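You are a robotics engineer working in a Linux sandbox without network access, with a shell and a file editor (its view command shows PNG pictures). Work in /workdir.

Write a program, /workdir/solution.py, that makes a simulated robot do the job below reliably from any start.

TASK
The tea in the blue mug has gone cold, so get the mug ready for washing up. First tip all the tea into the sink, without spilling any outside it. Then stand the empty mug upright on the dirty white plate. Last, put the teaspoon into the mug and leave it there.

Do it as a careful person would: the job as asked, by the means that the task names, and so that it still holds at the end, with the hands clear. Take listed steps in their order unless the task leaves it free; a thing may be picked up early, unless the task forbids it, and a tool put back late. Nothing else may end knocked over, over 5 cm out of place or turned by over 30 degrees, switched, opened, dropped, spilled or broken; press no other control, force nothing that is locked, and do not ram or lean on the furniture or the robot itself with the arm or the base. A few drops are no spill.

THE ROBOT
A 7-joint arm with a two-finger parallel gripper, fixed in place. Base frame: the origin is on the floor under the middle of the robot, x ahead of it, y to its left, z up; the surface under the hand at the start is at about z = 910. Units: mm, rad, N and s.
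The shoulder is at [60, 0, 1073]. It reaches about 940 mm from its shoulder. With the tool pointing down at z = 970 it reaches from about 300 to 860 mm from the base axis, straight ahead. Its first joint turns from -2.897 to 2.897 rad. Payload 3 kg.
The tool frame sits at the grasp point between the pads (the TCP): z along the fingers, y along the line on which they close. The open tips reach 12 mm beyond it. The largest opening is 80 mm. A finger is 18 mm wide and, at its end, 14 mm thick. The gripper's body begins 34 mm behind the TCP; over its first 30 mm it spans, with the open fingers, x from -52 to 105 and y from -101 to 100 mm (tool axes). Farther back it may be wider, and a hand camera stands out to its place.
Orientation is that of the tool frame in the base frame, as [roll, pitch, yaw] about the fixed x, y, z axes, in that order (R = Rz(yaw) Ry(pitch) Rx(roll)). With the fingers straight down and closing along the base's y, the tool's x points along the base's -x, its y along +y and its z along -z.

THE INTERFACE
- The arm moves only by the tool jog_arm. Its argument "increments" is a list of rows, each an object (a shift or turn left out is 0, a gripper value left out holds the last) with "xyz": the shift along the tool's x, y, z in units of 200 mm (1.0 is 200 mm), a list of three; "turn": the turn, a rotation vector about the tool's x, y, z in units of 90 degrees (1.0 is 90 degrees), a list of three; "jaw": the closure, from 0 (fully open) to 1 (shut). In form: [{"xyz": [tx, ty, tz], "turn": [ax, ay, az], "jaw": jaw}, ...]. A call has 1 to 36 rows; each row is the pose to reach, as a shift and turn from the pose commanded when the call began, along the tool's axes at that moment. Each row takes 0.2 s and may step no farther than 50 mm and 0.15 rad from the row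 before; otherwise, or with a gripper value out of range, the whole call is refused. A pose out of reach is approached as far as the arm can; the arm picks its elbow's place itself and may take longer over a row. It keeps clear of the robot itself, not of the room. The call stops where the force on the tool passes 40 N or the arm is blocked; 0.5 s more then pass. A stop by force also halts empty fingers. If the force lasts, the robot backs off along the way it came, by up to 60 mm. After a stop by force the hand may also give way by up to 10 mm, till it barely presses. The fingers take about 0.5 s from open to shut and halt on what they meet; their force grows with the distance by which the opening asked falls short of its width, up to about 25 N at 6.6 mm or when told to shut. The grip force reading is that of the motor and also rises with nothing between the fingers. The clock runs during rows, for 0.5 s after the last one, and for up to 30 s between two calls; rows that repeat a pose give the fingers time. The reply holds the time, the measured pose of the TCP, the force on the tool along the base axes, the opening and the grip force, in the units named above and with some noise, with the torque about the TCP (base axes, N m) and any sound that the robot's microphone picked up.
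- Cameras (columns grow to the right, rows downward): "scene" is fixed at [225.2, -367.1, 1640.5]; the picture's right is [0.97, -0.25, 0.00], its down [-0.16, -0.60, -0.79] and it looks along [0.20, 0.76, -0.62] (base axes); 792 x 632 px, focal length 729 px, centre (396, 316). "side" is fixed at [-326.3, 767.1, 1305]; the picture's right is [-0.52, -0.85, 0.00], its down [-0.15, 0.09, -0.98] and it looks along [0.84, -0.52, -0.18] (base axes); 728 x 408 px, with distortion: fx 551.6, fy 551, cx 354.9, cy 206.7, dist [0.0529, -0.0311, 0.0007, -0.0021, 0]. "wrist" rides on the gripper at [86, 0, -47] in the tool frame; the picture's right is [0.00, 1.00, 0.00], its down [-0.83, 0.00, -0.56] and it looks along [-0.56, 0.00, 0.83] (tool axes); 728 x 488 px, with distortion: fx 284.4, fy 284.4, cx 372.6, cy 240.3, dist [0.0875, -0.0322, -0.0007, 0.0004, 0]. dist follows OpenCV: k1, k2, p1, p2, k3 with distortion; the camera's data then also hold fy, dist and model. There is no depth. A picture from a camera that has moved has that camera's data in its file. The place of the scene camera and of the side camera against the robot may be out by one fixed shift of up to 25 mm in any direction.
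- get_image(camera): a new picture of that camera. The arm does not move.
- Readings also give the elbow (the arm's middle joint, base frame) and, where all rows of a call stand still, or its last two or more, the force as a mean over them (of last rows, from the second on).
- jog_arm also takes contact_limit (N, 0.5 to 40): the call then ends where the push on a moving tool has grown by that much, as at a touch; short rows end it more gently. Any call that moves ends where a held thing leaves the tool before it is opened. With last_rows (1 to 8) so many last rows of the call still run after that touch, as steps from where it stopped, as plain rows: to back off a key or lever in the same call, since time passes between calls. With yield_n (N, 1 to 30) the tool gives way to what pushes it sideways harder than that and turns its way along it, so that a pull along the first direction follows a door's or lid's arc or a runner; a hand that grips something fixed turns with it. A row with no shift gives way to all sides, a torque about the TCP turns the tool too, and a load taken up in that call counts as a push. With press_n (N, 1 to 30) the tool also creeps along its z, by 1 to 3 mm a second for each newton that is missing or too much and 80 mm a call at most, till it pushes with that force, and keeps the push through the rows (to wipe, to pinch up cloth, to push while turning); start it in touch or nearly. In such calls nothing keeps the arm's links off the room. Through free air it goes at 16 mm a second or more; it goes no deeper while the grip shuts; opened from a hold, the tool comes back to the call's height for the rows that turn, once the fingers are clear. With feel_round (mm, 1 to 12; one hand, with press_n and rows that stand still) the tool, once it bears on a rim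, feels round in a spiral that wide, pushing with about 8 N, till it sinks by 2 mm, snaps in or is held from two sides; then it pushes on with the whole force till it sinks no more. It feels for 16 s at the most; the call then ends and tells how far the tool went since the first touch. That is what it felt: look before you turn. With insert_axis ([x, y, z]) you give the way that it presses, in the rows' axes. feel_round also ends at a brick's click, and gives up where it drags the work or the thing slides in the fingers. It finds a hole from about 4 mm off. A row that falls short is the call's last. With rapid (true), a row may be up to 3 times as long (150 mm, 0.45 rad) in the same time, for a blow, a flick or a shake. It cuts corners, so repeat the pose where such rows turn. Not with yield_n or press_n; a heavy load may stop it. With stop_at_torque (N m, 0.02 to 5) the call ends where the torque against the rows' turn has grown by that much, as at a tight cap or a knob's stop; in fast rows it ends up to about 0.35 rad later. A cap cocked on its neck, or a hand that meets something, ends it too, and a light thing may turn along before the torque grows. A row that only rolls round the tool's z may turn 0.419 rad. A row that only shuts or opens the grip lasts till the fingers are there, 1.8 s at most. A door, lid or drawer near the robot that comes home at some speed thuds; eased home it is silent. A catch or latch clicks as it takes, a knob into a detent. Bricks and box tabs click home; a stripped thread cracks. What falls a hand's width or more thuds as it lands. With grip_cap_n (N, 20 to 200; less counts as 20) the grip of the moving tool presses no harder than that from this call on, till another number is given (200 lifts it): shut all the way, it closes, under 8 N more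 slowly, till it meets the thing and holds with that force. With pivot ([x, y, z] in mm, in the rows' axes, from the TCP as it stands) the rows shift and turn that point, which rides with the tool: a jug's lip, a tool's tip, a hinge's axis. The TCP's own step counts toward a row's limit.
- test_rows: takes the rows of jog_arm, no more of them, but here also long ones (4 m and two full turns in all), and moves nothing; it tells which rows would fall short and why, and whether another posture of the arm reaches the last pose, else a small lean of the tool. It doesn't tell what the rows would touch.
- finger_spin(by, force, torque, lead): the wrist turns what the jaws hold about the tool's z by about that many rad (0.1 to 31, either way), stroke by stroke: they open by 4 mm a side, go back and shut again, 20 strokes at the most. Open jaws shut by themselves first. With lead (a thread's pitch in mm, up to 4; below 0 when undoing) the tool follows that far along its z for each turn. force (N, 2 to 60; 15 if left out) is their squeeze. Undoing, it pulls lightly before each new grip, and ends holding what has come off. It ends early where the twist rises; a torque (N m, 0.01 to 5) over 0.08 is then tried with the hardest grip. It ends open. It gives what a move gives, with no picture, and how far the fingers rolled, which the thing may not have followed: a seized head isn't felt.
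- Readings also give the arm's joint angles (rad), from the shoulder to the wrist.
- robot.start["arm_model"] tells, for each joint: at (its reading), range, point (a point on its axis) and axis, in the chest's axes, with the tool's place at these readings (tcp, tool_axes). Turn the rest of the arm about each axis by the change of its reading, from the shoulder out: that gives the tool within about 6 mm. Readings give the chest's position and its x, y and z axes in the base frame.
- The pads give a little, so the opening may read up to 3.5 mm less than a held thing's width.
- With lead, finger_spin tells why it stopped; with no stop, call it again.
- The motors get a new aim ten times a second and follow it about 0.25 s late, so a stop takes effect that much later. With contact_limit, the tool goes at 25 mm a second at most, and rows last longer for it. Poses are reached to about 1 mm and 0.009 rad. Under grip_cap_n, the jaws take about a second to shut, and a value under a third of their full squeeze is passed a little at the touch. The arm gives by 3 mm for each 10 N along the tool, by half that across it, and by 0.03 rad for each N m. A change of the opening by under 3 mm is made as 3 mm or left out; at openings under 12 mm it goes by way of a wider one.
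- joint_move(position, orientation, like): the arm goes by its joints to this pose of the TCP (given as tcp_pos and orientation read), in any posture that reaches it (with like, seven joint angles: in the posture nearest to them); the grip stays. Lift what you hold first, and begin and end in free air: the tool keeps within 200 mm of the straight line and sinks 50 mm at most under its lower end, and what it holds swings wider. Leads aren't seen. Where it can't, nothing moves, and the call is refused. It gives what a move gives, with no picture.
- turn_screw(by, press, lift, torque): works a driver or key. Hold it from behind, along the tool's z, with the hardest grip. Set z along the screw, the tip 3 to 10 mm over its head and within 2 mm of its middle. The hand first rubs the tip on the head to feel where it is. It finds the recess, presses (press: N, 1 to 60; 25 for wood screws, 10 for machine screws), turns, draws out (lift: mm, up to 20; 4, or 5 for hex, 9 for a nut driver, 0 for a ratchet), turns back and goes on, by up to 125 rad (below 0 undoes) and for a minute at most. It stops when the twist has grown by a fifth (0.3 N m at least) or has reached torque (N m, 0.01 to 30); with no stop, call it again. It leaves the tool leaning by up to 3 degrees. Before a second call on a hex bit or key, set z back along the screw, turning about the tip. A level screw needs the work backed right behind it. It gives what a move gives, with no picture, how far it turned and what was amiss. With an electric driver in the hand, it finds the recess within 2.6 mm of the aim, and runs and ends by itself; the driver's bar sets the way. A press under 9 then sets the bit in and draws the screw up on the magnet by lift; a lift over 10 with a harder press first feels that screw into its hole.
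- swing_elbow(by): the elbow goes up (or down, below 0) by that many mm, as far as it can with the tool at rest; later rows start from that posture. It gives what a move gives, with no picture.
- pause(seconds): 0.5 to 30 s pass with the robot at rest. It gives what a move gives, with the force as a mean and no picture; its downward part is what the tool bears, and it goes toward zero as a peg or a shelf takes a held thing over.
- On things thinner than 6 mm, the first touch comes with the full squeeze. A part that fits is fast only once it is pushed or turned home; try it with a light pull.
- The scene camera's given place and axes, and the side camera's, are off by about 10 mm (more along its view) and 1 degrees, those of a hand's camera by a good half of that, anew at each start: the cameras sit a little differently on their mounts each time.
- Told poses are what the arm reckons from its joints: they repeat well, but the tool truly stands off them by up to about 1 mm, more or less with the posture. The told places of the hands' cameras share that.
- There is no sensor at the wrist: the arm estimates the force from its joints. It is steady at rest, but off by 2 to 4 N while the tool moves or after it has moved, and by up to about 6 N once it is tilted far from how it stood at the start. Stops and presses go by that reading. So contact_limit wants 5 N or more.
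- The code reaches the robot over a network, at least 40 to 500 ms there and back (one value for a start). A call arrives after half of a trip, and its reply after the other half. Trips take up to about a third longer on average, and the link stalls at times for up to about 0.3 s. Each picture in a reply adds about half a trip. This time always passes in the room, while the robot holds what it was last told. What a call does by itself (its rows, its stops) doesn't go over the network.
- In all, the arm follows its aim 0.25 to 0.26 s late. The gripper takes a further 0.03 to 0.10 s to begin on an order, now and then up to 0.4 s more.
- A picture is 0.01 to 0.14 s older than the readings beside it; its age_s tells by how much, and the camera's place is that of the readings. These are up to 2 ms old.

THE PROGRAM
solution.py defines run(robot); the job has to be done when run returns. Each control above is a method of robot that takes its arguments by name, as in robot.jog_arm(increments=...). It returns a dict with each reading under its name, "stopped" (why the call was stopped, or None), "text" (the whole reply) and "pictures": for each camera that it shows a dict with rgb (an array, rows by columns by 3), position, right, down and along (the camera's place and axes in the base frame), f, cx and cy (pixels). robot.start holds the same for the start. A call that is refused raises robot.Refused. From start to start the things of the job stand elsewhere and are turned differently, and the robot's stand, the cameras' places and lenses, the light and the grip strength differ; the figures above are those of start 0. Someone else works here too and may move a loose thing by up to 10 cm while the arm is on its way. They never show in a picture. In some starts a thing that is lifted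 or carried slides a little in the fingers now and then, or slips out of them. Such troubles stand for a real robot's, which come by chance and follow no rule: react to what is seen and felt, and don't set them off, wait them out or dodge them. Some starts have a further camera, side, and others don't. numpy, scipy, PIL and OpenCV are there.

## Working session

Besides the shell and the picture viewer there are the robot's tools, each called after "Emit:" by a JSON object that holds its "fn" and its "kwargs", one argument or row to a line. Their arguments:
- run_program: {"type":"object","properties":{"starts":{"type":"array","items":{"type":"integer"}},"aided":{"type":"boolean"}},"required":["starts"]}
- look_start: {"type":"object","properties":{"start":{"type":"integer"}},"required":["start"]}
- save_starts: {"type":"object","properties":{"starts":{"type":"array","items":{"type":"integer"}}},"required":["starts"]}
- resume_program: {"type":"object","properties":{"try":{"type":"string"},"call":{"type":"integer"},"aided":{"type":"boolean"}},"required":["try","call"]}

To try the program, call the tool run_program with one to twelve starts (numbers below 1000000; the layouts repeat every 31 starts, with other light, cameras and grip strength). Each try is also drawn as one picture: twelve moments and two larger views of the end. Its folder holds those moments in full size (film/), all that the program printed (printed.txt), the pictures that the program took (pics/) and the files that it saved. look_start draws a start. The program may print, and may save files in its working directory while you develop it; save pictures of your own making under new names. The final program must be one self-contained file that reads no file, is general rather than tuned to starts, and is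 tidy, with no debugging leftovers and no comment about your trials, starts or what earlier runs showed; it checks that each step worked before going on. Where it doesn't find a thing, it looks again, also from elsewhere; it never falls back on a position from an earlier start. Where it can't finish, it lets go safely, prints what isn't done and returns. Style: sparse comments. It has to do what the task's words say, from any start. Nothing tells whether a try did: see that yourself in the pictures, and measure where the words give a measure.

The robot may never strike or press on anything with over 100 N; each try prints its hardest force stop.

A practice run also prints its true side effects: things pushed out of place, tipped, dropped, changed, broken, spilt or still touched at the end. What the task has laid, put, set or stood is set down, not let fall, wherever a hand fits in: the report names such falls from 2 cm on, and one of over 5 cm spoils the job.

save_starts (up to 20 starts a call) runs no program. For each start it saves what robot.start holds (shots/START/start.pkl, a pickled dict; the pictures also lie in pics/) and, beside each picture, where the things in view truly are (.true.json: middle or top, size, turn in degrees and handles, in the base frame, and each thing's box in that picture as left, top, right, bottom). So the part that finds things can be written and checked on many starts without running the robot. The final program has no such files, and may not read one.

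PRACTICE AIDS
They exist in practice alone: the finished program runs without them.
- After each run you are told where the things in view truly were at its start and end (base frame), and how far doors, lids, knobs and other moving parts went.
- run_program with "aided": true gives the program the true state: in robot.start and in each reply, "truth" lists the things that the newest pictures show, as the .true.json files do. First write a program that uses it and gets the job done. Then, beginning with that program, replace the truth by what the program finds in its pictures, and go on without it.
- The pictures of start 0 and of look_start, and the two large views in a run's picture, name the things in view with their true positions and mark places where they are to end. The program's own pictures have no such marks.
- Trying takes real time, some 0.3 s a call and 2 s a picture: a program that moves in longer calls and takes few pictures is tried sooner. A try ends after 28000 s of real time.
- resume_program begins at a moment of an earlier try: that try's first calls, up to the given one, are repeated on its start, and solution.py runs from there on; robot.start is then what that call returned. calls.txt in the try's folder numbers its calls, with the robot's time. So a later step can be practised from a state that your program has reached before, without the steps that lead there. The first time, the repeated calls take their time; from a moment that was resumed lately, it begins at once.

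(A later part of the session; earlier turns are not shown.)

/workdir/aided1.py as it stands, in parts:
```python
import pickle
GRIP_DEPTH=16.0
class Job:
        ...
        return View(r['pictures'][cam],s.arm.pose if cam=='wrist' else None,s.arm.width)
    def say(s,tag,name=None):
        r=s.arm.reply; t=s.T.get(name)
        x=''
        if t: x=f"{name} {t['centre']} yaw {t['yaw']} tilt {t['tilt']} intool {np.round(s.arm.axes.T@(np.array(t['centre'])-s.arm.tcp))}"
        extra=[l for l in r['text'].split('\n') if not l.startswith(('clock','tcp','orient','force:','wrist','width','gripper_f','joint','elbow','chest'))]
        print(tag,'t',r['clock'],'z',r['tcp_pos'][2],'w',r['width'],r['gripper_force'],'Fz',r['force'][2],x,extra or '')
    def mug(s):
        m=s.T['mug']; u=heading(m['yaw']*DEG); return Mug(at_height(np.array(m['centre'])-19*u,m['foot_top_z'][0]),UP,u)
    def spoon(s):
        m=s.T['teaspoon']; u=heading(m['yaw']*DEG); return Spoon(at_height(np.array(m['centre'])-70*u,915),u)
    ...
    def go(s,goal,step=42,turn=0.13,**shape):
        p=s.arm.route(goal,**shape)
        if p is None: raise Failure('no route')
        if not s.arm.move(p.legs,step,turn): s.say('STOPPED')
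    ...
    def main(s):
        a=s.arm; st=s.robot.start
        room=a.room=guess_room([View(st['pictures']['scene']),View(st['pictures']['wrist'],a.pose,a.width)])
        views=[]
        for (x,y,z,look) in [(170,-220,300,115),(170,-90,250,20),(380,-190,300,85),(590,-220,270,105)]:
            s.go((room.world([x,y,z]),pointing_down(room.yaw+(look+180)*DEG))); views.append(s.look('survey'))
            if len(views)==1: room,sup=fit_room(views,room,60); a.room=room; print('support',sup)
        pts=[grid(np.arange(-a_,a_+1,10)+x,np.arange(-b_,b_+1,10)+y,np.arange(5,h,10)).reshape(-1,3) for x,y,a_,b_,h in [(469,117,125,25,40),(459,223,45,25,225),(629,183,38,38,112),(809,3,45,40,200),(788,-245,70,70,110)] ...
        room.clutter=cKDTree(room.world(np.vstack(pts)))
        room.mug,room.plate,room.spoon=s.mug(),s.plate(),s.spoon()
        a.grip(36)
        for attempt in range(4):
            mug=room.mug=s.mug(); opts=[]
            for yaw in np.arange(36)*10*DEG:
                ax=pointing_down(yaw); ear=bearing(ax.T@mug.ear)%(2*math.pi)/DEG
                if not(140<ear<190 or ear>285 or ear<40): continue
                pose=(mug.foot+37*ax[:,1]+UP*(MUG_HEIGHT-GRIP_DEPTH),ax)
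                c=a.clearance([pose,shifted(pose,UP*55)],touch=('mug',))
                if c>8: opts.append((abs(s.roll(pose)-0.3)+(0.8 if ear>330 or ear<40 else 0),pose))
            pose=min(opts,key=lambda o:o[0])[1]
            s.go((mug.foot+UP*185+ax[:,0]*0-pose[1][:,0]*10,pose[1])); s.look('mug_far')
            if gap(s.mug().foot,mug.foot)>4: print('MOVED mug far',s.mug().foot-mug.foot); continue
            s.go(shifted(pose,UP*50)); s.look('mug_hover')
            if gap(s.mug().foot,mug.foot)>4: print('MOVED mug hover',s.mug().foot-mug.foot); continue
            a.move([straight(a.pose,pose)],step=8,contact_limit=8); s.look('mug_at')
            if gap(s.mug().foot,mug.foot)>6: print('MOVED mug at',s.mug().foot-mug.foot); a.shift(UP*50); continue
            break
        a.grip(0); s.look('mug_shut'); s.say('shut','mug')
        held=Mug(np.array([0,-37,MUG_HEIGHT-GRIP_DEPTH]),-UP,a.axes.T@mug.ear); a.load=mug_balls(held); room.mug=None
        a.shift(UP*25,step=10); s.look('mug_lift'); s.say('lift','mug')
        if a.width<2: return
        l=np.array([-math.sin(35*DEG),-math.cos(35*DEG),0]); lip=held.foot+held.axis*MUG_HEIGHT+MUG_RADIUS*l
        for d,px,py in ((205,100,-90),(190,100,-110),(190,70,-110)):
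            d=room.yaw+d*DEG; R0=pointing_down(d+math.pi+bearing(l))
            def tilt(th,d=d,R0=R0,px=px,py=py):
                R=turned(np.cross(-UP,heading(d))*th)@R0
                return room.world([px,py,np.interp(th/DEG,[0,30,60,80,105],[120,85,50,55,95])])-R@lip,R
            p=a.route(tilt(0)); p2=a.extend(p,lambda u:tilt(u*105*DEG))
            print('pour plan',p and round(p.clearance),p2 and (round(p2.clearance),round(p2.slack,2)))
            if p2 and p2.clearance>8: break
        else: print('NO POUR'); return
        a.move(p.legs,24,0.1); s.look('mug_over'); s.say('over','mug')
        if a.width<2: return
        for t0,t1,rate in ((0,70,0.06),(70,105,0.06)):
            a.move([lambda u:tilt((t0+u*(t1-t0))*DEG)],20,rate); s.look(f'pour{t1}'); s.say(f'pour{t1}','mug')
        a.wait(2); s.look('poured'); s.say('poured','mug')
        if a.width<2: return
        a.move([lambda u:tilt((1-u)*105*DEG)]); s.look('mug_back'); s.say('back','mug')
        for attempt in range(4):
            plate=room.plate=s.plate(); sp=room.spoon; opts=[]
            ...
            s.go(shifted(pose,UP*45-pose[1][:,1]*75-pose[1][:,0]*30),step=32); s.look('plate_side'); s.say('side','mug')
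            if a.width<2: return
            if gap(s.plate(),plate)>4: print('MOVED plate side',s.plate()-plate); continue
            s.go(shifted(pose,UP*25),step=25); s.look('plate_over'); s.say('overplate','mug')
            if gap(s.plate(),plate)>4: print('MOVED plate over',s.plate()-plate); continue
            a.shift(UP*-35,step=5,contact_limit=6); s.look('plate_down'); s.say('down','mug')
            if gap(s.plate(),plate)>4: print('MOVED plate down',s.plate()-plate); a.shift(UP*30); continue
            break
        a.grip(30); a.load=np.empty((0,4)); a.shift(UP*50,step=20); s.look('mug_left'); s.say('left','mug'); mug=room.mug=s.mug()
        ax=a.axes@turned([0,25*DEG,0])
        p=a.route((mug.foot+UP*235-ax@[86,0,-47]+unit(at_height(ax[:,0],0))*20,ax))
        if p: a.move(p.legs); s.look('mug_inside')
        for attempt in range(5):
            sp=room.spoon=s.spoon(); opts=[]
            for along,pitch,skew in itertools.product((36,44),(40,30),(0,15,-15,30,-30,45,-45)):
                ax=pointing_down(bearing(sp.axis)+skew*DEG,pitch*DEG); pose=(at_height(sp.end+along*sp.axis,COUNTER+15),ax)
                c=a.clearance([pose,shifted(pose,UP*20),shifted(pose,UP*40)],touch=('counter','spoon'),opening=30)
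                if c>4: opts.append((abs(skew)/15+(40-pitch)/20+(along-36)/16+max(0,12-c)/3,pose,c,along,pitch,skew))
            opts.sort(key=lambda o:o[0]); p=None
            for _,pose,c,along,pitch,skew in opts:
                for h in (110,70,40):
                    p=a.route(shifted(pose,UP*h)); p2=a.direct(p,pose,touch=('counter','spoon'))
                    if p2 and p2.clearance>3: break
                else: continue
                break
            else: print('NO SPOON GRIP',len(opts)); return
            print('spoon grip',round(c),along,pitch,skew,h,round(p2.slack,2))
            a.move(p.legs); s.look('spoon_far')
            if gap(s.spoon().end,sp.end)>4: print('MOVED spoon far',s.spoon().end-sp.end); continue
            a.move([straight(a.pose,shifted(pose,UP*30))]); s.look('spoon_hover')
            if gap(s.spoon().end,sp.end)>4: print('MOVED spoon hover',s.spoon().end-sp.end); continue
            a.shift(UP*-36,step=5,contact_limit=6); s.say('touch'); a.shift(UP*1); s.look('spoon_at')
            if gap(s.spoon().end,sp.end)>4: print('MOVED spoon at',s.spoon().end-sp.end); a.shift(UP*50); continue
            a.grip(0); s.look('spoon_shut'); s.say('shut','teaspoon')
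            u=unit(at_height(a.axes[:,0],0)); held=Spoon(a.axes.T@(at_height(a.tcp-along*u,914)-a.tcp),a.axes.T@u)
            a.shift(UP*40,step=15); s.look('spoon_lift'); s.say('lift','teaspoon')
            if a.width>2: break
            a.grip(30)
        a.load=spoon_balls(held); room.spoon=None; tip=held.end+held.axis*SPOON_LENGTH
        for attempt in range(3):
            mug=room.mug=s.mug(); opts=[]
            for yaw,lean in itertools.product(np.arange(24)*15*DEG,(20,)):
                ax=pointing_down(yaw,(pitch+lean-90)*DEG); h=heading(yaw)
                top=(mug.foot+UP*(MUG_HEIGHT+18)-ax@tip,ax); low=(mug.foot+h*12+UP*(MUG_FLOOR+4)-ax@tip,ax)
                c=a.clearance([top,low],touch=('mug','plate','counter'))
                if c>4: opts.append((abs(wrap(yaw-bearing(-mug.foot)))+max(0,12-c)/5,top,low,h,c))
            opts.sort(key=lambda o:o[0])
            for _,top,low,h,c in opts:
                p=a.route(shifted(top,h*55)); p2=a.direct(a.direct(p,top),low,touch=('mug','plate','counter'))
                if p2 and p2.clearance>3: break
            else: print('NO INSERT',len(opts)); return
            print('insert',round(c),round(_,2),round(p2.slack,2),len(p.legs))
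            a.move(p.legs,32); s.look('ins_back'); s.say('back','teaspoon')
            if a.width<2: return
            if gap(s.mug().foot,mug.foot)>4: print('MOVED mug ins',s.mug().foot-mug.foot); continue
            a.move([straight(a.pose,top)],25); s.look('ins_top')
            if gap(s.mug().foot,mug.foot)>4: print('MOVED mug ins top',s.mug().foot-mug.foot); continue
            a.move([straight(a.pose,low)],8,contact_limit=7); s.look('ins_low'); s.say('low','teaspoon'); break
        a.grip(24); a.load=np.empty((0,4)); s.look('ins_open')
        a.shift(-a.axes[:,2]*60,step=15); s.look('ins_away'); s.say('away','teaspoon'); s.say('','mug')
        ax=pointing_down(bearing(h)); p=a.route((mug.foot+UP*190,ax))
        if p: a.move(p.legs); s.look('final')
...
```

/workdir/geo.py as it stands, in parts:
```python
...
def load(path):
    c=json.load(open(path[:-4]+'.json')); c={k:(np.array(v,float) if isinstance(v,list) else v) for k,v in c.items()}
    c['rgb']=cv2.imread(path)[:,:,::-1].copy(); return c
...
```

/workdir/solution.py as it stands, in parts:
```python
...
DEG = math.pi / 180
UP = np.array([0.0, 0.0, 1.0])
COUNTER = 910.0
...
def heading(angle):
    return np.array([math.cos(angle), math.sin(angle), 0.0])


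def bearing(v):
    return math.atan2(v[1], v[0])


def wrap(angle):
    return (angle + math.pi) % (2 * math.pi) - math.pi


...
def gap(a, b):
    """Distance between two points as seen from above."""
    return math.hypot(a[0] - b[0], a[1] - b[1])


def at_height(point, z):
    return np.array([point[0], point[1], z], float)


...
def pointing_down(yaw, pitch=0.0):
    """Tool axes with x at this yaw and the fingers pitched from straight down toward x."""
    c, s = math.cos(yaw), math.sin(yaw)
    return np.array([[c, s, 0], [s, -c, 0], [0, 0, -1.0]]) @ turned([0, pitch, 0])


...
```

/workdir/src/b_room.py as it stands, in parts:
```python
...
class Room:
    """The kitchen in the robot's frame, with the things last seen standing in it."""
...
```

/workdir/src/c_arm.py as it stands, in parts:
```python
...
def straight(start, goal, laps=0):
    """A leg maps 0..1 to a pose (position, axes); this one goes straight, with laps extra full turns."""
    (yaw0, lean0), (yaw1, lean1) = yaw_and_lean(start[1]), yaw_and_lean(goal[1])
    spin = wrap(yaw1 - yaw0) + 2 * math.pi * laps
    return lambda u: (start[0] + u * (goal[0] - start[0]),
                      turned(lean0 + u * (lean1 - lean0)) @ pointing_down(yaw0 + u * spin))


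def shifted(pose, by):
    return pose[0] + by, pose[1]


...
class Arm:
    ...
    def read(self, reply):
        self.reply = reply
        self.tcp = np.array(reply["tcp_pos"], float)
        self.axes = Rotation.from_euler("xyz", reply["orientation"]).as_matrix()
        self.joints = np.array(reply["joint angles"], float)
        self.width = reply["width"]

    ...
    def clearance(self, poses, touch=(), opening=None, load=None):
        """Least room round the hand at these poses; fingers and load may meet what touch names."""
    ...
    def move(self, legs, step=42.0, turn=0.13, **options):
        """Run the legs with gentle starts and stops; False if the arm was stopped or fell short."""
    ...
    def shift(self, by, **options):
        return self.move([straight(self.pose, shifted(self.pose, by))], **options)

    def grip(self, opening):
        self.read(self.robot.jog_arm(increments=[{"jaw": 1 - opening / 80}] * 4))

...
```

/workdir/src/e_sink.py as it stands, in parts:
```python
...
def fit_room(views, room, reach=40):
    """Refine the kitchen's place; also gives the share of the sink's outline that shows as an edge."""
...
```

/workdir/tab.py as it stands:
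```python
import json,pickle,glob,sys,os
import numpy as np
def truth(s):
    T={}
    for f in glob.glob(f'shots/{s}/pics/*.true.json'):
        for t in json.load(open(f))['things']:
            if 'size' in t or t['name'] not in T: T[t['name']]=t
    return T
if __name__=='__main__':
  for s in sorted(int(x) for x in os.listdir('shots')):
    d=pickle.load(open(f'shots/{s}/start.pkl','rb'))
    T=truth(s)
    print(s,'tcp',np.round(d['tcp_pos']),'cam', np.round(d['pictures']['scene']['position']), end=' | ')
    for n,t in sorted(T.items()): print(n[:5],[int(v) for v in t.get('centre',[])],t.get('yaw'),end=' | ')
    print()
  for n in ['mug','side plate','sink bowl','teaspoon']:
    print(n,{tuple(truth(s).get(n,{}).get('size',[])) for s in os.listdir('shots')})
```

Emit:
{"fn": "resume_program", "kwargs": {
  "try": "009_start4",
  "call": 19,
  "aided": true
}}

```text
start 4: the program ran to its end; ended at 45 s after 18 calls; force stops 0; side effects: tea mug is still touched; picture: runs/011_start4/film.png
truly, at the start (base frame, mm): mug middle [408.0, 377.0, 957.0], turned 45.0 degrees; sink bowl middle [257.0, 637.0, 752.0], turned -45.0 degrees; side plate middle [477.0, 146.0, 920.0], turned 85.0 degrees; teaspoon middle [651.0, 228.0, 917.0], turned -35.0 degrees; steel milk jug middle [720.0, -15.0, 965.0], turned -145.0 degrees; lid middle [832.0, 68.0, 1111.0], turned -40.0 degrees
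truly, at the end (base frame, mm): mug middle [353.0, 432.0, 981.0], turned 45.0 degrees; sink bowl middle [257.0, 637.0, 752.0], turned -45.0 degrees; side plate middle [477.0, 146.0, 920.0], turned 85.0 degrees; teaspoon middle [651.0, 228.0, 917.0], turned -35.0 degrees; soap pump middle [594.0, 559.0, 1037.0], slid to -0.0 (shut 0.0, open 13.0); tap lever middle [464.0, 760.0, 982.0], turned to 0.0 degrees (shut 0.0, open 40.0); dish brush middle [672.0, 389.0, 930.0], turned 135.0 degrees; tap spout middle [367.0, 747.0, 1182.0], turned to 0.0 degrees (shut 0.0, open 60.0); washing-up liquid middle [740.0, 471.0, 1022.0], turned -35.0 degrees
truly, parts that move: soap pump slides from 0 (shut) to 13 (open) mm: -0 at the start, -0 to -0 on the way, -0 at the end; tap lever turns from 0 (shut) to 40 (open) degrees: 0 at the start, 0 to 0 on the way, 0 at the end; tap spout turns from 0 (shut) to 60 (open) degrees: 0 at the start, 0 to 0 on the way, 0 at the end
0 35.0 [376.7, 395.2, 1013.8] 6.0 24.5 [0.3, -1.1, -5.0] None [(array([-17.9, -31.5,  32.8]), 2)]
0 36.4 [349.6, 423.2, 1013.6] 6.0 25.6 [0.3, -0.8, -4.7] None [(array([-17.5, -32.2,  32.8]), 1)]
1 37.9 [321.6, 450.9, 1013.7] 6.0 24.7 [0.3, -0.4, -4.6] None [(array([-17.6, -31.9,  32.9]), 1)]
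wait 39.1 [321.8, 450.6, 1013.7] 6.0 25.2 [0.4, -0.1, -4.6] None [(array([-17.6, -31.6,  32.9]), 1)]
wait 40.2 [321.8, 450.6, 1013.7] 6.0 24.7 [0.4, -0.2, -4.6] None [(array([-17.6, -31.6,  32.9]), 1)]
wait 41.4 [321.8, 450.6, 1013.7] 6.0 25.5 [0.3, -0.3, -4.6] None [(array([-17.6, -31.6,  32.9]), 1)]
wait 42.5 [321.8, 450.6, 1013.7] 6.0 24.5 [0.5, -0.1, -4.6] None [(array([-17.6, -31.6,  32.9]), 1)]
wait 43.7 [321.8, 450.6, 1013.7] 6.0 24.4 [0.4, -0.4, -4.7] None [(array([-17.6, -31.6,  32.9]), 1)]
wait 44.9 [321.8, 450.6, 1013.7] 6.0 25.3 [0.4, 0.0, -4.6] None [(array([-17.6, -31.6,  32.9]), 1)]
```

```bash
cd /workdir && cat > ex5.py <<'E'

def run(robot):
    r=robot.pause(seconds=0.5)
    def rd(r): return np.array(r['tcp_pos']),Rotation.from_euler('xyz',r['orientation']).as_matrix()
    def say(tag,r):
        tcp,R=rd(r); i=robot.get_image(camera='wrist'); m=[t for t in i['truth'] if t['name']=='mug']
        print(tag,r['clock'],r['tcp_pos'],r['width'],r['gripper_force'],r['force'],r['stopped'],[(np.round(R.T@(np.array(t['centre'])-tcp),1),t['tilt']) for t in m])
    def mv(r,d,**k):
        tcp,R=rd(r)
        return robot.jog_arm(increments=[{'xyz':(R.T@np.array(d,float)*u/200).tolist()} for u in (0.15,0.5,0.85,1)],**k)
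    say('0',r)
    r=mv(r,[0,0,-12],contact_limit=8); say('deep',r)
    r=robot.jog_arm(increments=[{'jaw':1}]*4); say('shut',r)
    r=mv(r,[0,0,25]); say('up',r)
    for k in range(10):
        r=mv(r,np.array([-165,163,0.])/10)
        say(k,r)
        if r['width']<2: break
E
cat src/a_head.py ex5.py > solution.py; python3 -c "
from tab import truth
print(truth(4)['mug'])"
```

```text
{'name': 'mug', 'centre': [408.0, 377.0, 957.0], 'size': [116.0, 78.0, 95.0], 'yaw': 45.0, 'tilt': 0, 'foot_top_z': [910.0, 1005.0], 'handles': [[446.0, 415.0, 965.0]], 'box': [298, 337, 391, 432]}
```

Emit:
{"fn": "resume_program", "kwargs": {
  "try": "009_start4",
  "call": 15,
  "aided": true
}}

```text
start 4: the program ran to its end; ended at 52 s after 28 calls; force stops 0; side effects: tea mug is still touched; picture: runs/012_start4/film.png
truly, at the start (base frame, mm): mug middle [408.0, 377.0, 957.0], turned 45.0 degrees; sink bowl middle [257.0, 637.0, 752.0], turned -45.0 degrees; side plate middle [477.0, 146.0, 920.0], turned 85.0 degrees; teaspoon middle [651.0, 228.0, 917.0], turned -35.0 degrees; steel milk jug middle [720.0, -15.0, 965.0], turned -145.0 degrees; lid middle [832.0, 68.0, 1111.0], turned -40.0 degrees
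truly, at the end (base frame, mm): mug middle [240.0, 543.0, 951.0], turned 56.0 degrees; sink bowl middle [257.0, 637.0, 752.0], turned -45.0 degrees; side plate middle [477.0, 146.0, 920.0], turned 85.0 degrees; teaspoon middle [651.0, 228.0, 917.0], turned -35.0 degrees; tap spout middle [367.0, 747.0, 1182.0], turned to 0.0 degrees (shut 0.0, open 60.0); tap lever middle [464.0, 760.0, 982.0], turned to 0.0 degrees (shut 0.0, open 40.0); plug middle [296.0, 920.0, 926.0], turned -45.0 degrees; soap pump middle [594.0, 559.0, 1037.0], slid to -0.0 (shut 0.0, open 13.0)
truly, parts that move: tap spout turns from 0 (shut) to 60 (open) degrees: 0 at the start, 0 to 0 on the way, 0 at the end; soap pump slides from 0 (shut) to 13 (open) mm: -0 at the start, -0 to -0 on the way, -0 at the end; tap lever turns from 0 (shut) to 40 (open) degrees: 0 at the start, 0 to 0 on the way, 0 at the end
0 31.6 [376.8, 395.5, 989.4] 36.0 0.1 [-0.8, -0.7, 1.8] None [(array([-17.7, -31.7,  32.4]), 0)]
deep 33.0 [376.6, 395.8, 977.0] 36.0 0.0 [-0.3, -0.9, 1.8] None [(array([-17.8, -32. ,  20. ]), 0)]
shut 34.6 [377.0, 395.4, 977.8] 6.0 25.1 [0.6, -1.3, 1.5] None [(array([-17.6, -31.2,  20.1]), 0)]
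up 36.1 [376.2, 395.6, 1002.1] 6.0 25.0 [0.2, -0.7, -5.2] None [(array([-17.4, -31.4,  20.2]), 1)]
0 37.6 [360.0, 411.8, 1001.9] 6.0 25.4 [-0.4, -0.5, -4.5] None [(array([-17.5, -31.7,  21. ]), 1)]
1 39.0 [342.9, 428.3, 1001.5] 6.0 25.3 [0.2, -0.9, -4.4] None [(array([-17.8, -31.3,  20.6]), 1)]
2 40.5 [327.1, 444.9, 1001.7] 5.5 25.3 [0.7, -1.8, -4.2] None [(array([-17. , -30.4,  23.8]), 1)]
3 42.0 [310.3, 461.4, 1003.1] 4.5 24.7 [-0.5, -0.8, 1.1] None [(array([-16.1, -29. ,  43.4]), 0)]
4 44.2 [294.2, 477.2, 1001.9] 4.2 24.6 [-0.3, -1.9, -0.5] None [(array([-16.9, -28.5,  43.9]), 2)]
5 45.6 [278.0, 493.5, 1002.2] 4.2 25.0 [-1.1, -1.2, 0.0] None [(array([-16.6, -27.5,  50.2]), 2)]
6 47.1 [260.8, 510.0, 1001.5] 4.2 25.6 [-0.3, -1.3, 1.0] None [(array([-16.5, -28. ,  50.5]), 2)]
7 48.5 [244.3, 525.7, 1002.0] 4.2 24.6 [0.4, -1.5, 0.0] None [(array([-16.2, -27.5,  50. ]), 2)]
8 50.0 [228.2, 543.1, 1001.9] 4.2 24.4 [0.1, -0.5, -0.2] None [(array([-16.1, -27.9,  50.9]), 2)]
9 51.5 [211.5, 558.3, 1001.5] 4.2 25.5 [0.8, -0.5, 0.0] None [(array([-17.1, -27.5,  50.5]), 2)]
```

```bash
cd /workdir && sed -n 30,46p runs/009_start2/calls.txt | tr '\n' ';'; cat > ex6.py <<'E'

import pickle
def run(robot):
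    st=dict(pickle.load(open('/workdir/shots/2/start.pkl','rb'))); 
    r=robot.pause(seconds=0.5)
    class P:
        start=st
        jog_arm=staticmethod(robot.jog_arm); pause=staticmethod(robot.pause)
    a=Arm(P); a.read(r); a.room=Room(257,708,-45*DEG)
    T={}
    def look():
        i=robot.get_image(camera='wrist')
        for t in i['truth']: T[t['name']]=t
        return T.get('teaspoon')
    home=np.array([470,370,0.]); hy=-150*DEG
    a.move([straight(a.pose,(np.array([500,380,1100.]),pointing_down(-128*DEG)))])
    for pitch,along,skew,off,flip in TRIALS:
        t=look(); u=heading(t['yaw']*DEG); end=np.array(t['centre'])-70*u
        ax=pointing_down(bearing(u)+skew*DEG+flip*math.pi,pitch*DEG*(-1 if flip else 1))
        p=at_height(end+along*u+off*np.cross(UP,u),COUNTER+15)
        a.move([straight(a.pose,(p+UP*20,ax))]); a.grip(30)
        a.shift(UP*-28,step=5,contact_limit=6); z=a.tcp[2]; a.shift(UP*1)
        a.grip(0); w=a.width; dz=a.tcp[2]-z; a.shift(UP*30,step=20)
        t2=look()
        print((pitch,along,skew,off,flip),'from tilt',t['tilt'],'z',z,'dz',round(dz,1),'w',w,a.width,'lifted',t2['centre'][2]-t['centre'][2],'tilt',t2['tilt'],'yaw err',round(wrap(t2['yaw']*DEG-bearing(ax[:,0])-flip*math.pi)/DEG),np.round(a.axes.T@(np.array(t2['centre'])-a.tcp)))
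        if a.width>0.5:
            ax=pointing_down(hy+flip*math.pi,pitch*DEG*(-1 if flip else 1))
            a.move([straight(a.pose,(at_height(home+(along-70)*heading(hy),z+6),ax))]); a.shift(UP*-4)
        a.grip(30); a.shift(UP*60)
E
(cat src/[a-c]_*.py; echo "TRIALS=[(40,36,0,0,0),(40,50,0,0,0),(40,50,0,4,0),(40,50,15,0,0),(40,58,-25,0,0),(20,50,0,-4,0),(0,50,0,0,0),(0,50,20,0,0),(0,36,0,3,0),(0,80,30,0,0),(0,80,-45,0,0),(0,80,60,0,0),(0,58,40,0,0),(50,50,0,0,0)]"; cat ex6.py) > solution.py
```

```text
30 64.6 s jog_arm;31 64.7 s get_image;32 66.6 s jog_arm;33 66.7 s get_image;34 69.1 s jog_arm;35 69.2 s get_image;36 70.9 s jog_arm;37 72.3 s jog_arm;38 72.4 s get_image;39 74.3 s jog_arm;40 74.4 s get_image;41 78.4 s jog_arm;42 78.5 s get_image;43 79.8 s jog_arm;44 79.9 s get_image;45 82.9 s jog_arm;46 83.7 s jog_arm;
```

Emit:
{"fn": "resume_program", "kwargs": {
  "try": "009_start2",
  "call": 40,
  "aided": true
}}

```text
start 2: the program ran to its end; ended at 281 s after 166 calls; force stops 0; side effects: none; picture: runs/013_start2/film.png
truly, at the start (base frame, mm): mug middle [407.0, 446.0, 957.0], turned 45.0 degrees; sink bowl middle [257.0, 708.0, 752.0], turned -45.0 degrees; side plate middle [523.0, 130.0, 920.0], turned 153.0 degrees; teaspoon middle [508.0, 382.0, 917.0], turned -128.0 degrees
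truly, at the end (base frame, mm): mug middle [542.0, 131.0, 964.0], turned -5.0 degrees; sink bowl middle [257.0, 708.0, 752.0], turned -45.0 degrees; side plate middle [523.0, 130.0, 920.0], turned 153.0 degrees; teaspoon middle [472.0, 366.0, 917.0], turned -149.0 degrees; dish brush middle [672.0, 460.0, 930.0], turned 135.0 degrees; soap pump middle [594.0, 630.0, 1037.0], slid to -0.0 (shut 0.0, open 13.0); washing-up liquid middle [740.0, 542.0, 1022.0], turned -35.0 degrees; tea tin middle [832.0, 393.0, 966.0], turned -45.0 degrees; lid middle [832.0, 393.0, 1017.0], turned -45.0 degrees; steel milk jug middle [718.0, 54.0, 965.0], turned -145.0 degrees; long life milk carton middle [832.0, 139.0, 1011.0], turned -40.0 degrees; lid middle [832.0, 139.0, 1111.0], turned -40.0 degrees
truly, parts that move: tap spout turns from 0 (shut) to 60 (open) degrees: 0 at the start, 0 to 0 on the way, 0 at the end; soap pump slides from 0 (shut) to 13 (open) mm: -0 at the start, -0 to -0 on the way, -0 at the end; tap lever turns from 0 (shut) to 40 (open) degrees: 0 at the start, 0 to 0 on the way, 0 at the end; left service counter cupboard door turns from 0 (shut) to 94 (open) degrees: 0 at the start, 0 to 0 on the way, 0 at the end
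(40, 36, 0, 0, 0) from tilt 0 z 925.5 dz 0.9 w 6.6 6.6 lifted 30.0 tilt 1 yaw err -1 [20.  0. 28.]
(40, 50, 0, 0, 0) from tilt 0 z 925.5 dz 1.0 w 6.1 6.1 lifted 30.0 tilt 0 yaw err 0 [ 9.  0. 20.]
(40, 50, 0, 4, 0) from tilt 0 z 925.4 dz 1.4 w 6.1 6.1 lifted 30.0 tilt 4 yaw err -3 [ 9.  0. 20.]
(40, 50, 15, 0, 0) from tilt 0 z 925.4 dz 2.6 w 1.8 1.9 lifted 32.0 tilt 86 yaw err -10 [10.  3. 19.]
(40, 58, -25, 0, 0) from tilt 0 z 925.3 dz 1.0 w 2.1 2.1 lifted 34.0 tilt 93 yaw err 9 [ 7. -3. 12.]
(20, 50, 0, -4, 0) from tilt 0 z 925.1 dz 1.0 w 5.8 5.8 lifted 30.0 tilt 7 yaw err 2 [16. -0. 15.]
(0, 50, 0, 0, 0) from tilt 5 z 922.5 dz 1.2 w 6.3 6.3 lifted 30.0 tilt 5 yaw err 0 [20. -1.  7.]
(0, 50, 20, 0, 0) from tilt 5 z 922.8 dz 0.7 w 1.7 1.7 lifted 34.0 tilt 87 yaw err -10 [21.  3.  3.]
(0, 36, 0, 3, 0) from tilt 0 z 922.7 dz 0.9 w 7.1 7.1 lifted 30.0 tilt 2 yaw err 0 [34. -0.  7.]
(0, 80, 30, 0, 0) from tilt 0 z 922.6 dz 0.8 w 1.9 1.9 lifted 37.0 tilt 89 yaw err -8 [-9.  3.  0.]
(0, 80, -45, 0, 0) from tilt 13 z 934.0 dz 2.8 w 0.0 0.0 lifted 0.0 tilt 13 yaw err 43 [-7. 15. 48.]
(0, 80, 60, 0, 0) from tilt 13 z 934.1 dz 2.8 w 0.0 0.0 lifted 0.0 tilt 18 yaw err -65 [ -2. -19.  48.]
(0, 58, 40, 0, 0) from tilt 18 z 922.6 dz 1.3 w 1.9 1.9 lifted 33.0 tilt 87 yaw err -10 [13.  3.  4.]
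(50, 50, 0, 0, 0) from tilt 18 z 925.0 dz 1.0 w 5.6 5.6 lifted 30.0 tilt 18 yaw err 1 [ 6. -1. 21.]
```

```bash
cd /workdir && python3 - <<'E'
s=open('aided1.py').read()
s=s.replace("GRIP_DEPTH=16.0","GRIP_DEPTH=29.0")
# terse logging: only changes of the in-hand pose
old=s[s.index("    def say(s,tag"):s.index("    def mug(s):")]
new='''    def say(s,tag,name=None):
        r=s.arm.reply; t=s.T.get(name)
        if r['stopped'] and 'as was asked' not in r['stopped']: print(tag,r['stopped'][:60])
        if t is None: return
        p=np.round(s.arm.axes.T@(np.array(t['centre'])-s.arm.tcp))
        if tag=='shut': s.ref=p; print('shut',name,'w',r['width'],r['gripper_force'],'tilt',t['tilt'],p); return
        if tag in('left','away',''): print(tag,name,t['centre'],t['tilt']); return
        if np.abs(p-s.ref).max()>2.5: print('  SLID',tag,name,'t',r['clock'],'w',r['width'],'by',p-s.ref,'tilt',t['tilt'],'z',t['centre'][2]); s.ref=p
'''
s=s.replace(old,new)
s=s.replace("if len(views)==1: room,sup=fit_room(views,room,60); a.room=room; print('support',sup)","if len(views)==1: room,sup=fit_room(views,room,60); a.room=room")
s=s.replace("c=a.clearance([pose,shifted(pose,UP*55)],touch=('mug',))\n                if c>8","room.mug=None; c=a.clearance([pose,shifted(pose,UP*55)]); room.mug=mug\n                if c>8")
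s=s.replace("s.go(shifted(pose,UP*50)); s.look('mug_hover')","s.go(shifted(pose,UP*62)); s.look('mug_hover')")
s=s.replace("a.shift(UP*50); continue\n            break","a.shift(UP*62); continue\n            break")
s=s.replace("a.shift(UP*50,step=20); s.look('mug_left')","a.shift(UP*62,step=20); s.look('mug_left')")
s=s.replace("            print('pour plan',p and round(p.clearance),p2 and (round(p2.clearance),round(p2.slack,2)))\n","")
s=s.replace("a.move(p.legs,24,0.1); s.look('mug_over'); s.say('over','mug')","""for leg in p.legs:
            n=1+int(np.linalg.norm(leg(1)[0]-leg(0)[0])/90)
            for k in range(n):
                a.move([lambda u:leg((k+u)/n)],24,0.1); s.look('mug_over'); s.say('over','mug')
                if a.width<2: return""")
s=s.replace("itertools.product((36,44),(40,30),(0,15,-15,30,-30,45,-45))","itertools.product((42,34,52),(40,25,10),(0,15,-15,30,-30,45,-45))")
s=s.replace("opts.append((abs(skew)/15+(40-pitch)/20+(along-36)/16","opts.append((abs(skew)/15+3*(skew!=0)+(40-pitch)/20+abs(along-42)/16")
s=s.replace("touch=('counter','spoon'),opening=30)","touch=('counter','spoon'),opening=36)")
s=s.replace("a.grip(30); a.load=np.empty((0,4)); a.shift","a.grip(36); a.load=np.empty((0,4)); a.shift")
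s=s.replace("if a.width>2: break\n            a.grip(30)","if a.width>0.6: break\n            a.grip(36)")
s=s.replace("            if a.width<2: return\n            if gap(s.mug().foot,mug.foot)>4: print('MOVED mug ins'","            if a.width<0.6: return\n            if gap(s.mug().foot,mug.foot)>4: print('MOVED mug ins'")
s=s.replace("s.say('touch'); ","")
s=s.replace("            print('insert',round(c),round(_,2),round(p2.slack,2),len(p.legs))\n","")
s=s.replace("itertools.product(np.arange(24)*15*DEG,(20,))","itertools.product(np.arange(24)*15*DEG,(20,))")
s=s.replace("s.look('ins_top')\n","s.look('ins_top'); s.say('top','teaspoon')\n")
open('aided1.py','w').write(s)
E
cat src/[a-e]_*.py aided1.py > solution.py; python3 -c "import ast;ast.parse(open('solution.py').read())"
```

```text
(no output)
```

Emit:
{"fn": "run_program", "kwargs": {
  "starts": [7,8,9,10,11,12,14,15],
  "aided": true
}}

```text
start 7: the program ran to its end; ended at 116 s after 71 calls; force stops 0; side effects: none; picture: runs/014_start7/film.png
truly, at the start (base frame, mm): mug middle [373.0, 228.0, 957.0], turned -22.0 degrees; sink bowl middle [257.0, 637.0, 752.0], turned -45.0 degrees; side plate middle [549.0, 66.0, 920.0], turned 90.0 degrees; teaspoon middle [580.0, 344.0, 917.0], turned 166.0 degrees; steel milk jug middle [735.0, -90.0, 965.0], turned -145.0 degrees; lid middle [832.0, 68.0, 1111.0], turned -40.0 degrees
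truly, at the end (base frame, mm): mug middle [567.0, 65.0, 964.0], turned -11.0 degrees; sink bowl middle [257.0, 637.0, 752.0], turned -45.0 degrees; side plate middle [549.0, 66.0, 920.0], turned 90.0 degrees; teaspoon middle [565.0, 64.0, 984.0], turned 166.0 degrees; lid middle [832.0, 68.0, 1111.0], turned -40.0 degrees; steel milk jug middle [735.0, -90.0, 965.0], turned -145.0 degrees; long life milk carton middle [832.0, 68.0, 1011.0], turned -40.0 degrees; lid middle [832.0, 322.0, 1017.0], turned -45.0 degrees; dish brush middle [672.0, 389.0, 930.0], turned 135.0 degrees; tea tin middle [832.0, 322.0, 966.0], turned -45.0 degrees
truly, parts that move: tap spout turns from 0 (shut) to 60 (open) degrees: 0 at the start, 0 to 0 on the way, 0 at the end; soap pump slides from 0 (shut) to 13 (open) mm: -0 at the start, -0 to -0 on the way, -0 at the end; tap lever turns from 0 (shut) to 40 (open) degrees: 0 at the start, 0 to 0 on the way, 0 at the end
shut mug w 5.2 25.7 tilt 0 [-19. -37.  19.]
left mug [567.0, 65.0, 964.0] 0
spoon grip 8 42 10 0 110 1.18
shut teaspoon w 6.8 25.7 tilt 0 [26.  0. 12.]
away teaspoon [565.0, 64.0, 984.0] 62
 mug [567.0, 65.0, 964.0] 0

start 8: the program ran to its end; ended at 78 s after 48 calls; force stops 0; side effects: none; picture: runs/014_start8/film.png
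truly, at the start (base frame, mm): mug middle [403.0, 212.0, 957.0], turned 179.0 degrees; sink bowl middle [293.0, 673.0, 752.0], turned -45.0 degrees; side plate middle [633.0, 168.0, 920.0], turned 45.0 degrees; teaspoon middle [612.0, 429.0, 917.0], turned -54.0 degrees; steel milk jug middle [747.0, -31.0, 965.0], turned -145.0 degrees; lid middle [867.0, 103.0, 1111.0], turned -40.0 degrees; long life milk carton middle [867.0, 103.0, 1011.0], turned -40.0 degrees
truly, at the end (base frame, mm): mug middle [639.0, 151.0, 964.0], turned -69.0 degrees; sink bowl middle [293.0, 673.0, 752.0], turned -45.0 degrees; side plate middle [633.0, 168.0, 920.0], turned 45.0 degrees; teaspoon middle [612.0, 429.0, 917.0], turned -54.0 degrees; lid middle [867.0, 103.0, 1111.0], turned -40.0 degrees; long life milk carton middle [867.0, 103.0, 1011.0], turned -40.0 degrees; dish brush middle [707.0, 424.0, 930.0], turned 135.0 degrees; steel milk jug middle [747.0, -31.0, 965.0], turned -145.0 degrees; lid middle [867.0, 358.0, 1017.0], turned -45.0 degrees; tea tin middle [867.0, 358.0, 966.0], turned -45.0 degrees; washing-up liquid middle [775.0, 506.0, 1022.0], turned -35.0 degrees; soap pump middle [630.0, 595.0, 1037.0], slid to -0.0 (shut 0.0, open 13.0)
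truly, parts that move: tap spout turns from 0 (shut) to 60 (open) degrees: 0 at the start, 0 to 0 on the way, 0 at the end; soap pump slides from 0 (shut) to 13 (open) mm: -0 at the start, -0 to -0 on the way, -0 at the end; tap lever turns from 0 (shut) to 40 (open) degrees: 0 at the start, 0 to 0 on the way, 0 at the end
shut mug w 5.7 36.2 tilt 1 [ 18. -33.  19.]
left mug [639.0, 151.0, 964.0] 0
NO SPOON GRIP 0

start 9: the program ran to its end; ended at 154 s after 85 calls; force stops 0; side effects: none; picture: runs/014_start9/film.png
truly, at the start (base frame, mm): mug middle [221.0, 300.0, 957.0], turned 10.0 degrees; sink bowl middle [187.0, 708.0, 752.0], turned -45.0 degrees; side plate middle [401.0, 180.0, 920.0], turned 149.0 degrees; teaspoon middle [575.0, 310.0, 917.0], turned -5.0 degrees
truly, at the end (base frame, mm): mug middle [414.0, 166.0, 964.0], turned -54.0 degrees; sink bowl middle [187.0, 708.0, 752.0], turned -45.0 degrees; side plate middle [401.0, 179.0, 920.0], turned 148.0 degrees; teaspoon middle [410.0, 199.0, 987.0], turned -143.0 degrees; steel milk jug middle [567.0, -27.0, 965.0], turned -145.0 degrees; long life milk carton middle [761.0, 138.0, 1011.0], turned -40.0 degrees; lid middle [761.0, 138.0, 1111.0], turned -40.0 degrees; dish brush middle [601.0, 459.0, 930.0], turned 135.0 degrees
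truly, parts that move: tap spout turns from 0 (shut) to 60 (open) degrees: 0 at the start, 0 to 0 on the way, 0 at the end; soap pump slides from 0 (shut) to 13 (open) mm: -0 at the start, -0 to -0 on the way, -0 at the end; tap lever turns from 0 (shut) to 40 (open) degrees: 0 at the start, 0 to 0 on the way, 0 at the end
shut mug w 6.1 38.2 tilt 0 [-18. -40.  19.]
left mug [414.0, 168.0, 964.0] 0
spoon grip 18 42 25 0 110 0.66
MOVED spoon hover [ -16.22372902 -101.65793722    0.        ]
spoon grip 18 42 10 0 110 0.6
shut teaspoon w 6.3 38.1 tilt 18 [27. -0. 12.]
lift stopped in row 5: the held thing left the tool; the commande
  SLID lift teaspoon t 114.1 w 0.0 by [-10. -32.  39.] tilt 13 z 917.0
spoon grip 23 42 10 0 110 0.62
shut teaspoon w 6.3 38.1 tilt 13 [27.  0. 13.]
  SLID back teaspoon t 139.6 w 1.5 by [-1.  3.  5.] tilt 97 z 1094.0
away teaspoon [410.0, 199.0, 987.0] 98
 mug [414.0, 166.0, 964.0] 0

start 10: the program ran to its end; ended at 131 s after 69 calls; force stops 0; side effects: none; picture: runs/014_start10/film.png
truly, at the start (base frame, mm): mug middle [384.0, 394.0, 957.0], turned -163.0 degrees; sink bowl middle [222.0, 673.0, 752.0], turned -45.0 degrees; side plate middle [613.0, 173.0, 920.0], turned 38.0 degrees; teaspoon middle [442.0, 289.0, 917.0], turned 30.0 degrees; tap spout middle [332.0, 783.0, 1182.0], turned to 0.0 degrees (shut 0.0, open 60.0)
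truly, at the end (base frame, mm): mug middle [618.0, 154.0, 964.0], turned -70.0 degrees; sink bowl middle [222.0, 673.0, 752.0], turned -45.0 degrees; side plate middle [613.0, 173.0, 920.0], turned 38.0 degrees; teaspoon middle [628.0, 176.0, 984.0], turned -166.0 degrees; lid middle [796.0, 103.0, 1111.0], turned -40.0 degrees; long life milk carton middle [796.0, 103.0, 1011.0], turned -40.0 degrees; steel milk jug middle [690.0, -45.0, 965.0], turned -145.0 degrees; lid middle [796.0, 358.0, 1017.0], turned -45.0 degrees; tea tin middle [796.0, 358.0, 966.0], turned -45.0 degrees; dish brush middle [636.0, 424.0, 930.0], turned 135.0 degrees; washing-up liquid middle [704.0, 506.0, 1022.0], turned -35.0 degrees; soap pump middle [559.0, 595.0, 1037.0], slid to -0.0 (shut 0.0, open 13.0)
truly, parts that move: tap spout turns from 0 (shut) to 60 (open) degrees: 0 at the start, 0 to 0 on the way, 0 at the end; soap pump slides from 0 (shut) to 13 (open) mm: -0 at the start, -0 to -0 on the way, -0 at the end; tap lever turns from 0 (shut) to 40 (open) degrees: 0 at the start, 0 to 0 on the way, 0 at the end; left service counter cupboard door turns from 0 (shut) to 94 (open) degrees: 0 at the start, 0 to 0 on the way, 0 at the end
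shut mug w 5.9 41.6 tilt 0 [ 18. -33.  19.]
left mug [618.0, 154.0, 964.0] 0
spoon grip 13 34 40 0 110 0.08
shut teaspoon w 6.8 41.5 tilt 0 [22.  0. 30.]
away teaspoon [628.0, 176.0, 984.0] 63
 mug [618.0, 154.0, 964.0] 0

start 11: the program ran to its end; ended at 119 s after 63 calls; force stops 0; side effects: none; picture: runs/014_start11/film.png
truly, at the start (base frame, mm): mug middle [298.0, 323.0, 957.0], turned 148.0 degrees; sink bowl middle [222.0, 673.0, 752.0], turned -45.0 degrees; side plate middle [444.0, 187.0, 920.0], turned 130.0 degrees; teaspoon middle [482.0, 390.0, 917.0], turned -26.0 degrees; lid middle [796.0, 103.0, 1111.0], turned -40.0 degrees; long life milk carton middle [796.0, 103.0, 1011.0], turned -40.0 degrees; steel milk jug middle [606.0, -58.0, 965.0], turned -145.0 degrees
truly, at the end (base frame, mm): mug middle [453.0, 171.0, 964.0], turned -58.0 degrees; sink bowl middle [222.0, 673.0, 752.0], turned -45.0 degrees; side plate middle [444.0, 187.0, 920.0], turned 130.0 degrees; teaspoon middle [522.0, 340.0, 917.0], turned -30.0 degrees; dish brush middle [636.0, 424.0, 930.0], turned 135.0 degrees; washing-up liquid middle [704.0, 506.0, 1022.0], turned -35.0 degrees; soap pump middle [559.0, 595.0, 1037.0], slid to -0.0 (shut 0.0, open 13.0); lid middle [796.0, 358.0, 1017.0], turned -45.0 degrees; tea tin middle [796.0, 358.0, 966.0], turned -45.0 degrees; long life milk carton middle [796.0, 103.0, 1011.0], turned -40.0 degrees; lid middle [796.0, 103.0, 1111.0], turned -40.0 degrees; steel milk jug middle [606.0, -58.0, 965.0], turned -145.0 degrees
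truly, parts that move: tap spout turns from 0 (shut) to 60 (open) degrees: 0 at the start, 0 to 0 on the way, 0 at the end; soap pump slides from 0 (shut) to 13 (open) mm: -0 at the start, -0 to -0 on the way, -0 at the end; tap lever turns from 0 (shut) to 40 (open) degrees: 0 at the start, 0 to 0 on the way, 0 at the end
shut mug w 5.3 43.2 tilt 0 [ 16. -26.  19.]
left mug [453.0, 171.0, 964.0] 0
spoon grip 13 34 40 0 110 0.41
MOVED spoon hover [ 63.54512655 -57.90664529   0.        ]
spoon grip 12 34 40 0 110 0.83
shut teaspoon w 6.9 42.9 tilt 1 [22.  0. 31.]
back stopped in row 4: the held thing left the tool; the commande
  SLID back teaspoon t 118.7 w 0.0 by [-67. -30.  49.] tilt 13 z 917.0

start 12: the program ran to its end; ended at 83 s after 49 calls; force stops 0; side effects: none; picture: runs/014_start12/film.png
truly, at the start (base frame, mm): mug middle [293.0, 297.0, 957.0], turned 132.0 degrees; sink bowl middle [186.0, 708.0, 752.0], turned -45.0 degrees; side plate middle [566.0, 247.0, 920.0], turned -148.0 degrees; teaspoon middle [472.0, 596.0, 917.0], turned -140.0 degrees; lid middle [761.0, 139.0, 1111.0], turned -40.0 degrees; steel milk jug middle [592.0, -2.0, 965.0], turned -145.0 degrees; long life milk carton middle [761.0, 139.0, 1011.0], turned -40.0 degrees
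truly, at the end (base frame, mm): mug middle [585.0, 251.0, 964.0], turned 10.0 degrees; sink bowl middle [186.0, 708.0, 752.0], turned -45.0 degrees; side plate middle [566.0, 247.0, 920.0], turned -148.0 degrees; teaspoon middle [472.0, 596.0, 917.0], turned -140.0 degrees; lid middle [761.0, 139.0, 1111.0], turned -40.0 degrees; long life milk carton middle [761.0, 139.0, 1011.0], turned -40.0 degrees; lid middle [761.0, 393.0, 1017.0], turned -45.0 degrees; tea tin middle [761.0, 393.0, 966.0], turned -45.0 degrees; steel milk jug middle [592.0, -2.0, 965.0], turned -145.0 degrees; dish brush middle [601.0, 460.0, 930.0], turned 135.0 degrees; washing-up liquid middle [669.0, 542.0, 1022.0], turned -35.0 degrees; soap pump middle [524.0, 630.0, 1037.0], slid to -0.0 (shut 0.0, open 13.0)
truly, parts that move: tap spout turns from 0 (shut) to 60 (open) degrees: 0 at the start, 0 to 0 on the way, 0 at the end; soap pump slides from 0 (shut) to 13 (open) mm: -0 at the start, -0 to -0 on the way, -0 at the end; tap lever turns from 0 (shut) to 40 (open) degrees: 0 at the start, 0 to 0 on the way, 0 at the end
shut mug w 5.0 26.4 tilt 0 [-16. -28.  19.]
left mug [585.0, 251.0, 964.0] 0
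NO SPOON GRIP 0

start 14: the program ran to its end; ended at 135 s after 73 calls; force stops 0; side effects: none; picture: runs/014_start14/film.png
truly, at the start (base frame, mm): mug middle [596.0, 398.0, 957.0], turned 117.0 degrees; sink bowl middle [328.0, 637.0, 752.0], turned -45.0 degrees; side plate middle [499.0, 165.0, 920.0], turned -42.0 degrees; teaspoon middle [432.0, 337.0, 917.0], turned 19.0 degrees
truly, at the end (base frame, mm): mug middle [515.0, 174.0, 964.0], turned 24.0 degrees; sink bowl middle [328.0, 637.0, 752.0], turned -45.0 degrees; side plate middle [499.0, 165.0, 920.0], turned -42.0 degrees; teaspoon middle [515.0, 170.0, 984.0], turned -163.0 degrees; steel milk jug middle [740.0, -66.0, 965.0], turned -145.0 degrees; dish brush middle [742.0, 389.0, 930.0], turned 135.0 degrees; lid middle [902.0, 68.0, 1111.0], turned -40.0 degrees; long life milk carton middle [902.0, 68.0, 1011.0], turned -40.0 degrees; soap pump middle [665.0, 559.0, 1037.0], slid to -0.0 (shut 0.0, open 13.0); lid middle [902.0, 322.0, 1017.0], turned -45.0 degrees
truly, parts that move: tap spout turns from 0 (shut) to 60 (open) degrees: 0 at the start, 0 to 0 on the way, 0 at the end; soap pump slides from 0 (shut) to 13 (open) mm: -0 at the start, -0 to -0 on the way, -0 at the end; tap lever turns from 0 (shut) to 40 (open) degrees: 0 at the start, 0 to 0 on the way, 0 at the end
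STOPPED stopped in row 9: the arm was blocked; the commanded pose is
shut mug w 5.9 26.6 tilt 0 [-15. -26.  18.]
left mug [515.0, 174.0, 964.0] 0
spoon grip 18 42 25 0 110 0.37
shut teaspoon w 6.7 26.6 tilt 0 [20. -0. 23.]
away teaspoon [515.0, 170.0, 984.0] 62
 mug [515.0, 174.0, 964.0] 0

start 15: the program ran to its end; ended at 133 s after 71 calls; force stops 0; side effects: none; picture: runs/014_start15/film.png
truly, at the start (base frame, mm): mug middle [321.0, 351.0, 957.0], turned 145.0 degrees; sink bowl middle [257.0, 779.0, 752.0], turned -45.0 degrees; side plate middle [561.0, 257.0, 920.0], turned -83.0 degrees; teaspoon middle [483.0, 496.0, 917.0], turned 42.0 degrees
truly, at the end (base frame, mm): mug middle [570.0, 239.0, 964.0], turned -62.0 degrees; sink bowl middle [257.0, 779.0, 752.0], turned -45.0 degrees; side plate middle [561.0, 257.0, 920.0], turned -83.0 degrees; teaspoon middle [576.0, 265.0, 985.0], turned -152.0 degrees; steel milk jug middle [724.0, 130.0, 965.0], turned -145.0 degrees; lid middle [832.0, 209.0, 1111.0], turned -40.0 degrees; long life milk carton middle [832.0, 209.0, 1011.0], turned -40.0 degrees; lid middle [832.0, 464.0, 1017.0], turned -45.0 degrees; dish brush middle [672.0, 530.0, 930.0], turned 135.0 degrees; tea tin middle [832.0, 464.0, 966.0], turned -45.0 degrees; washing-up liquid middle [740.0, 612.0, 1022.0], turned -35.0 degrees
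truly, parts that move: tap spout turns from 0 (shut) to 60 (open) degrees: 0 at the start, 0 to 0 on the way, 0 at the end; soap pump slides from 0 (shut) to 13 (open) mm: -0 at the start, -0 to -0 on the way, -0 at the end; tap lever turns from 0 (shut) to 40 (open) degrees: 0 at the start, 0 to 0 on the way, 0 at the end
shut mug w 5.4 30.1 tilt 1 [ 16. -26.  19.]
left mug [570.0, 239.0, 964.0] 0
spoon grip 13 34 40 0 110 0.58
shut teaspoon w 6.9 30.1 tilt 1 [21.  0. 30.]
away teaspoon [576.0, 265.0, 985.0] 63
 mug [570.0, 239.0, 964.0] 0
```

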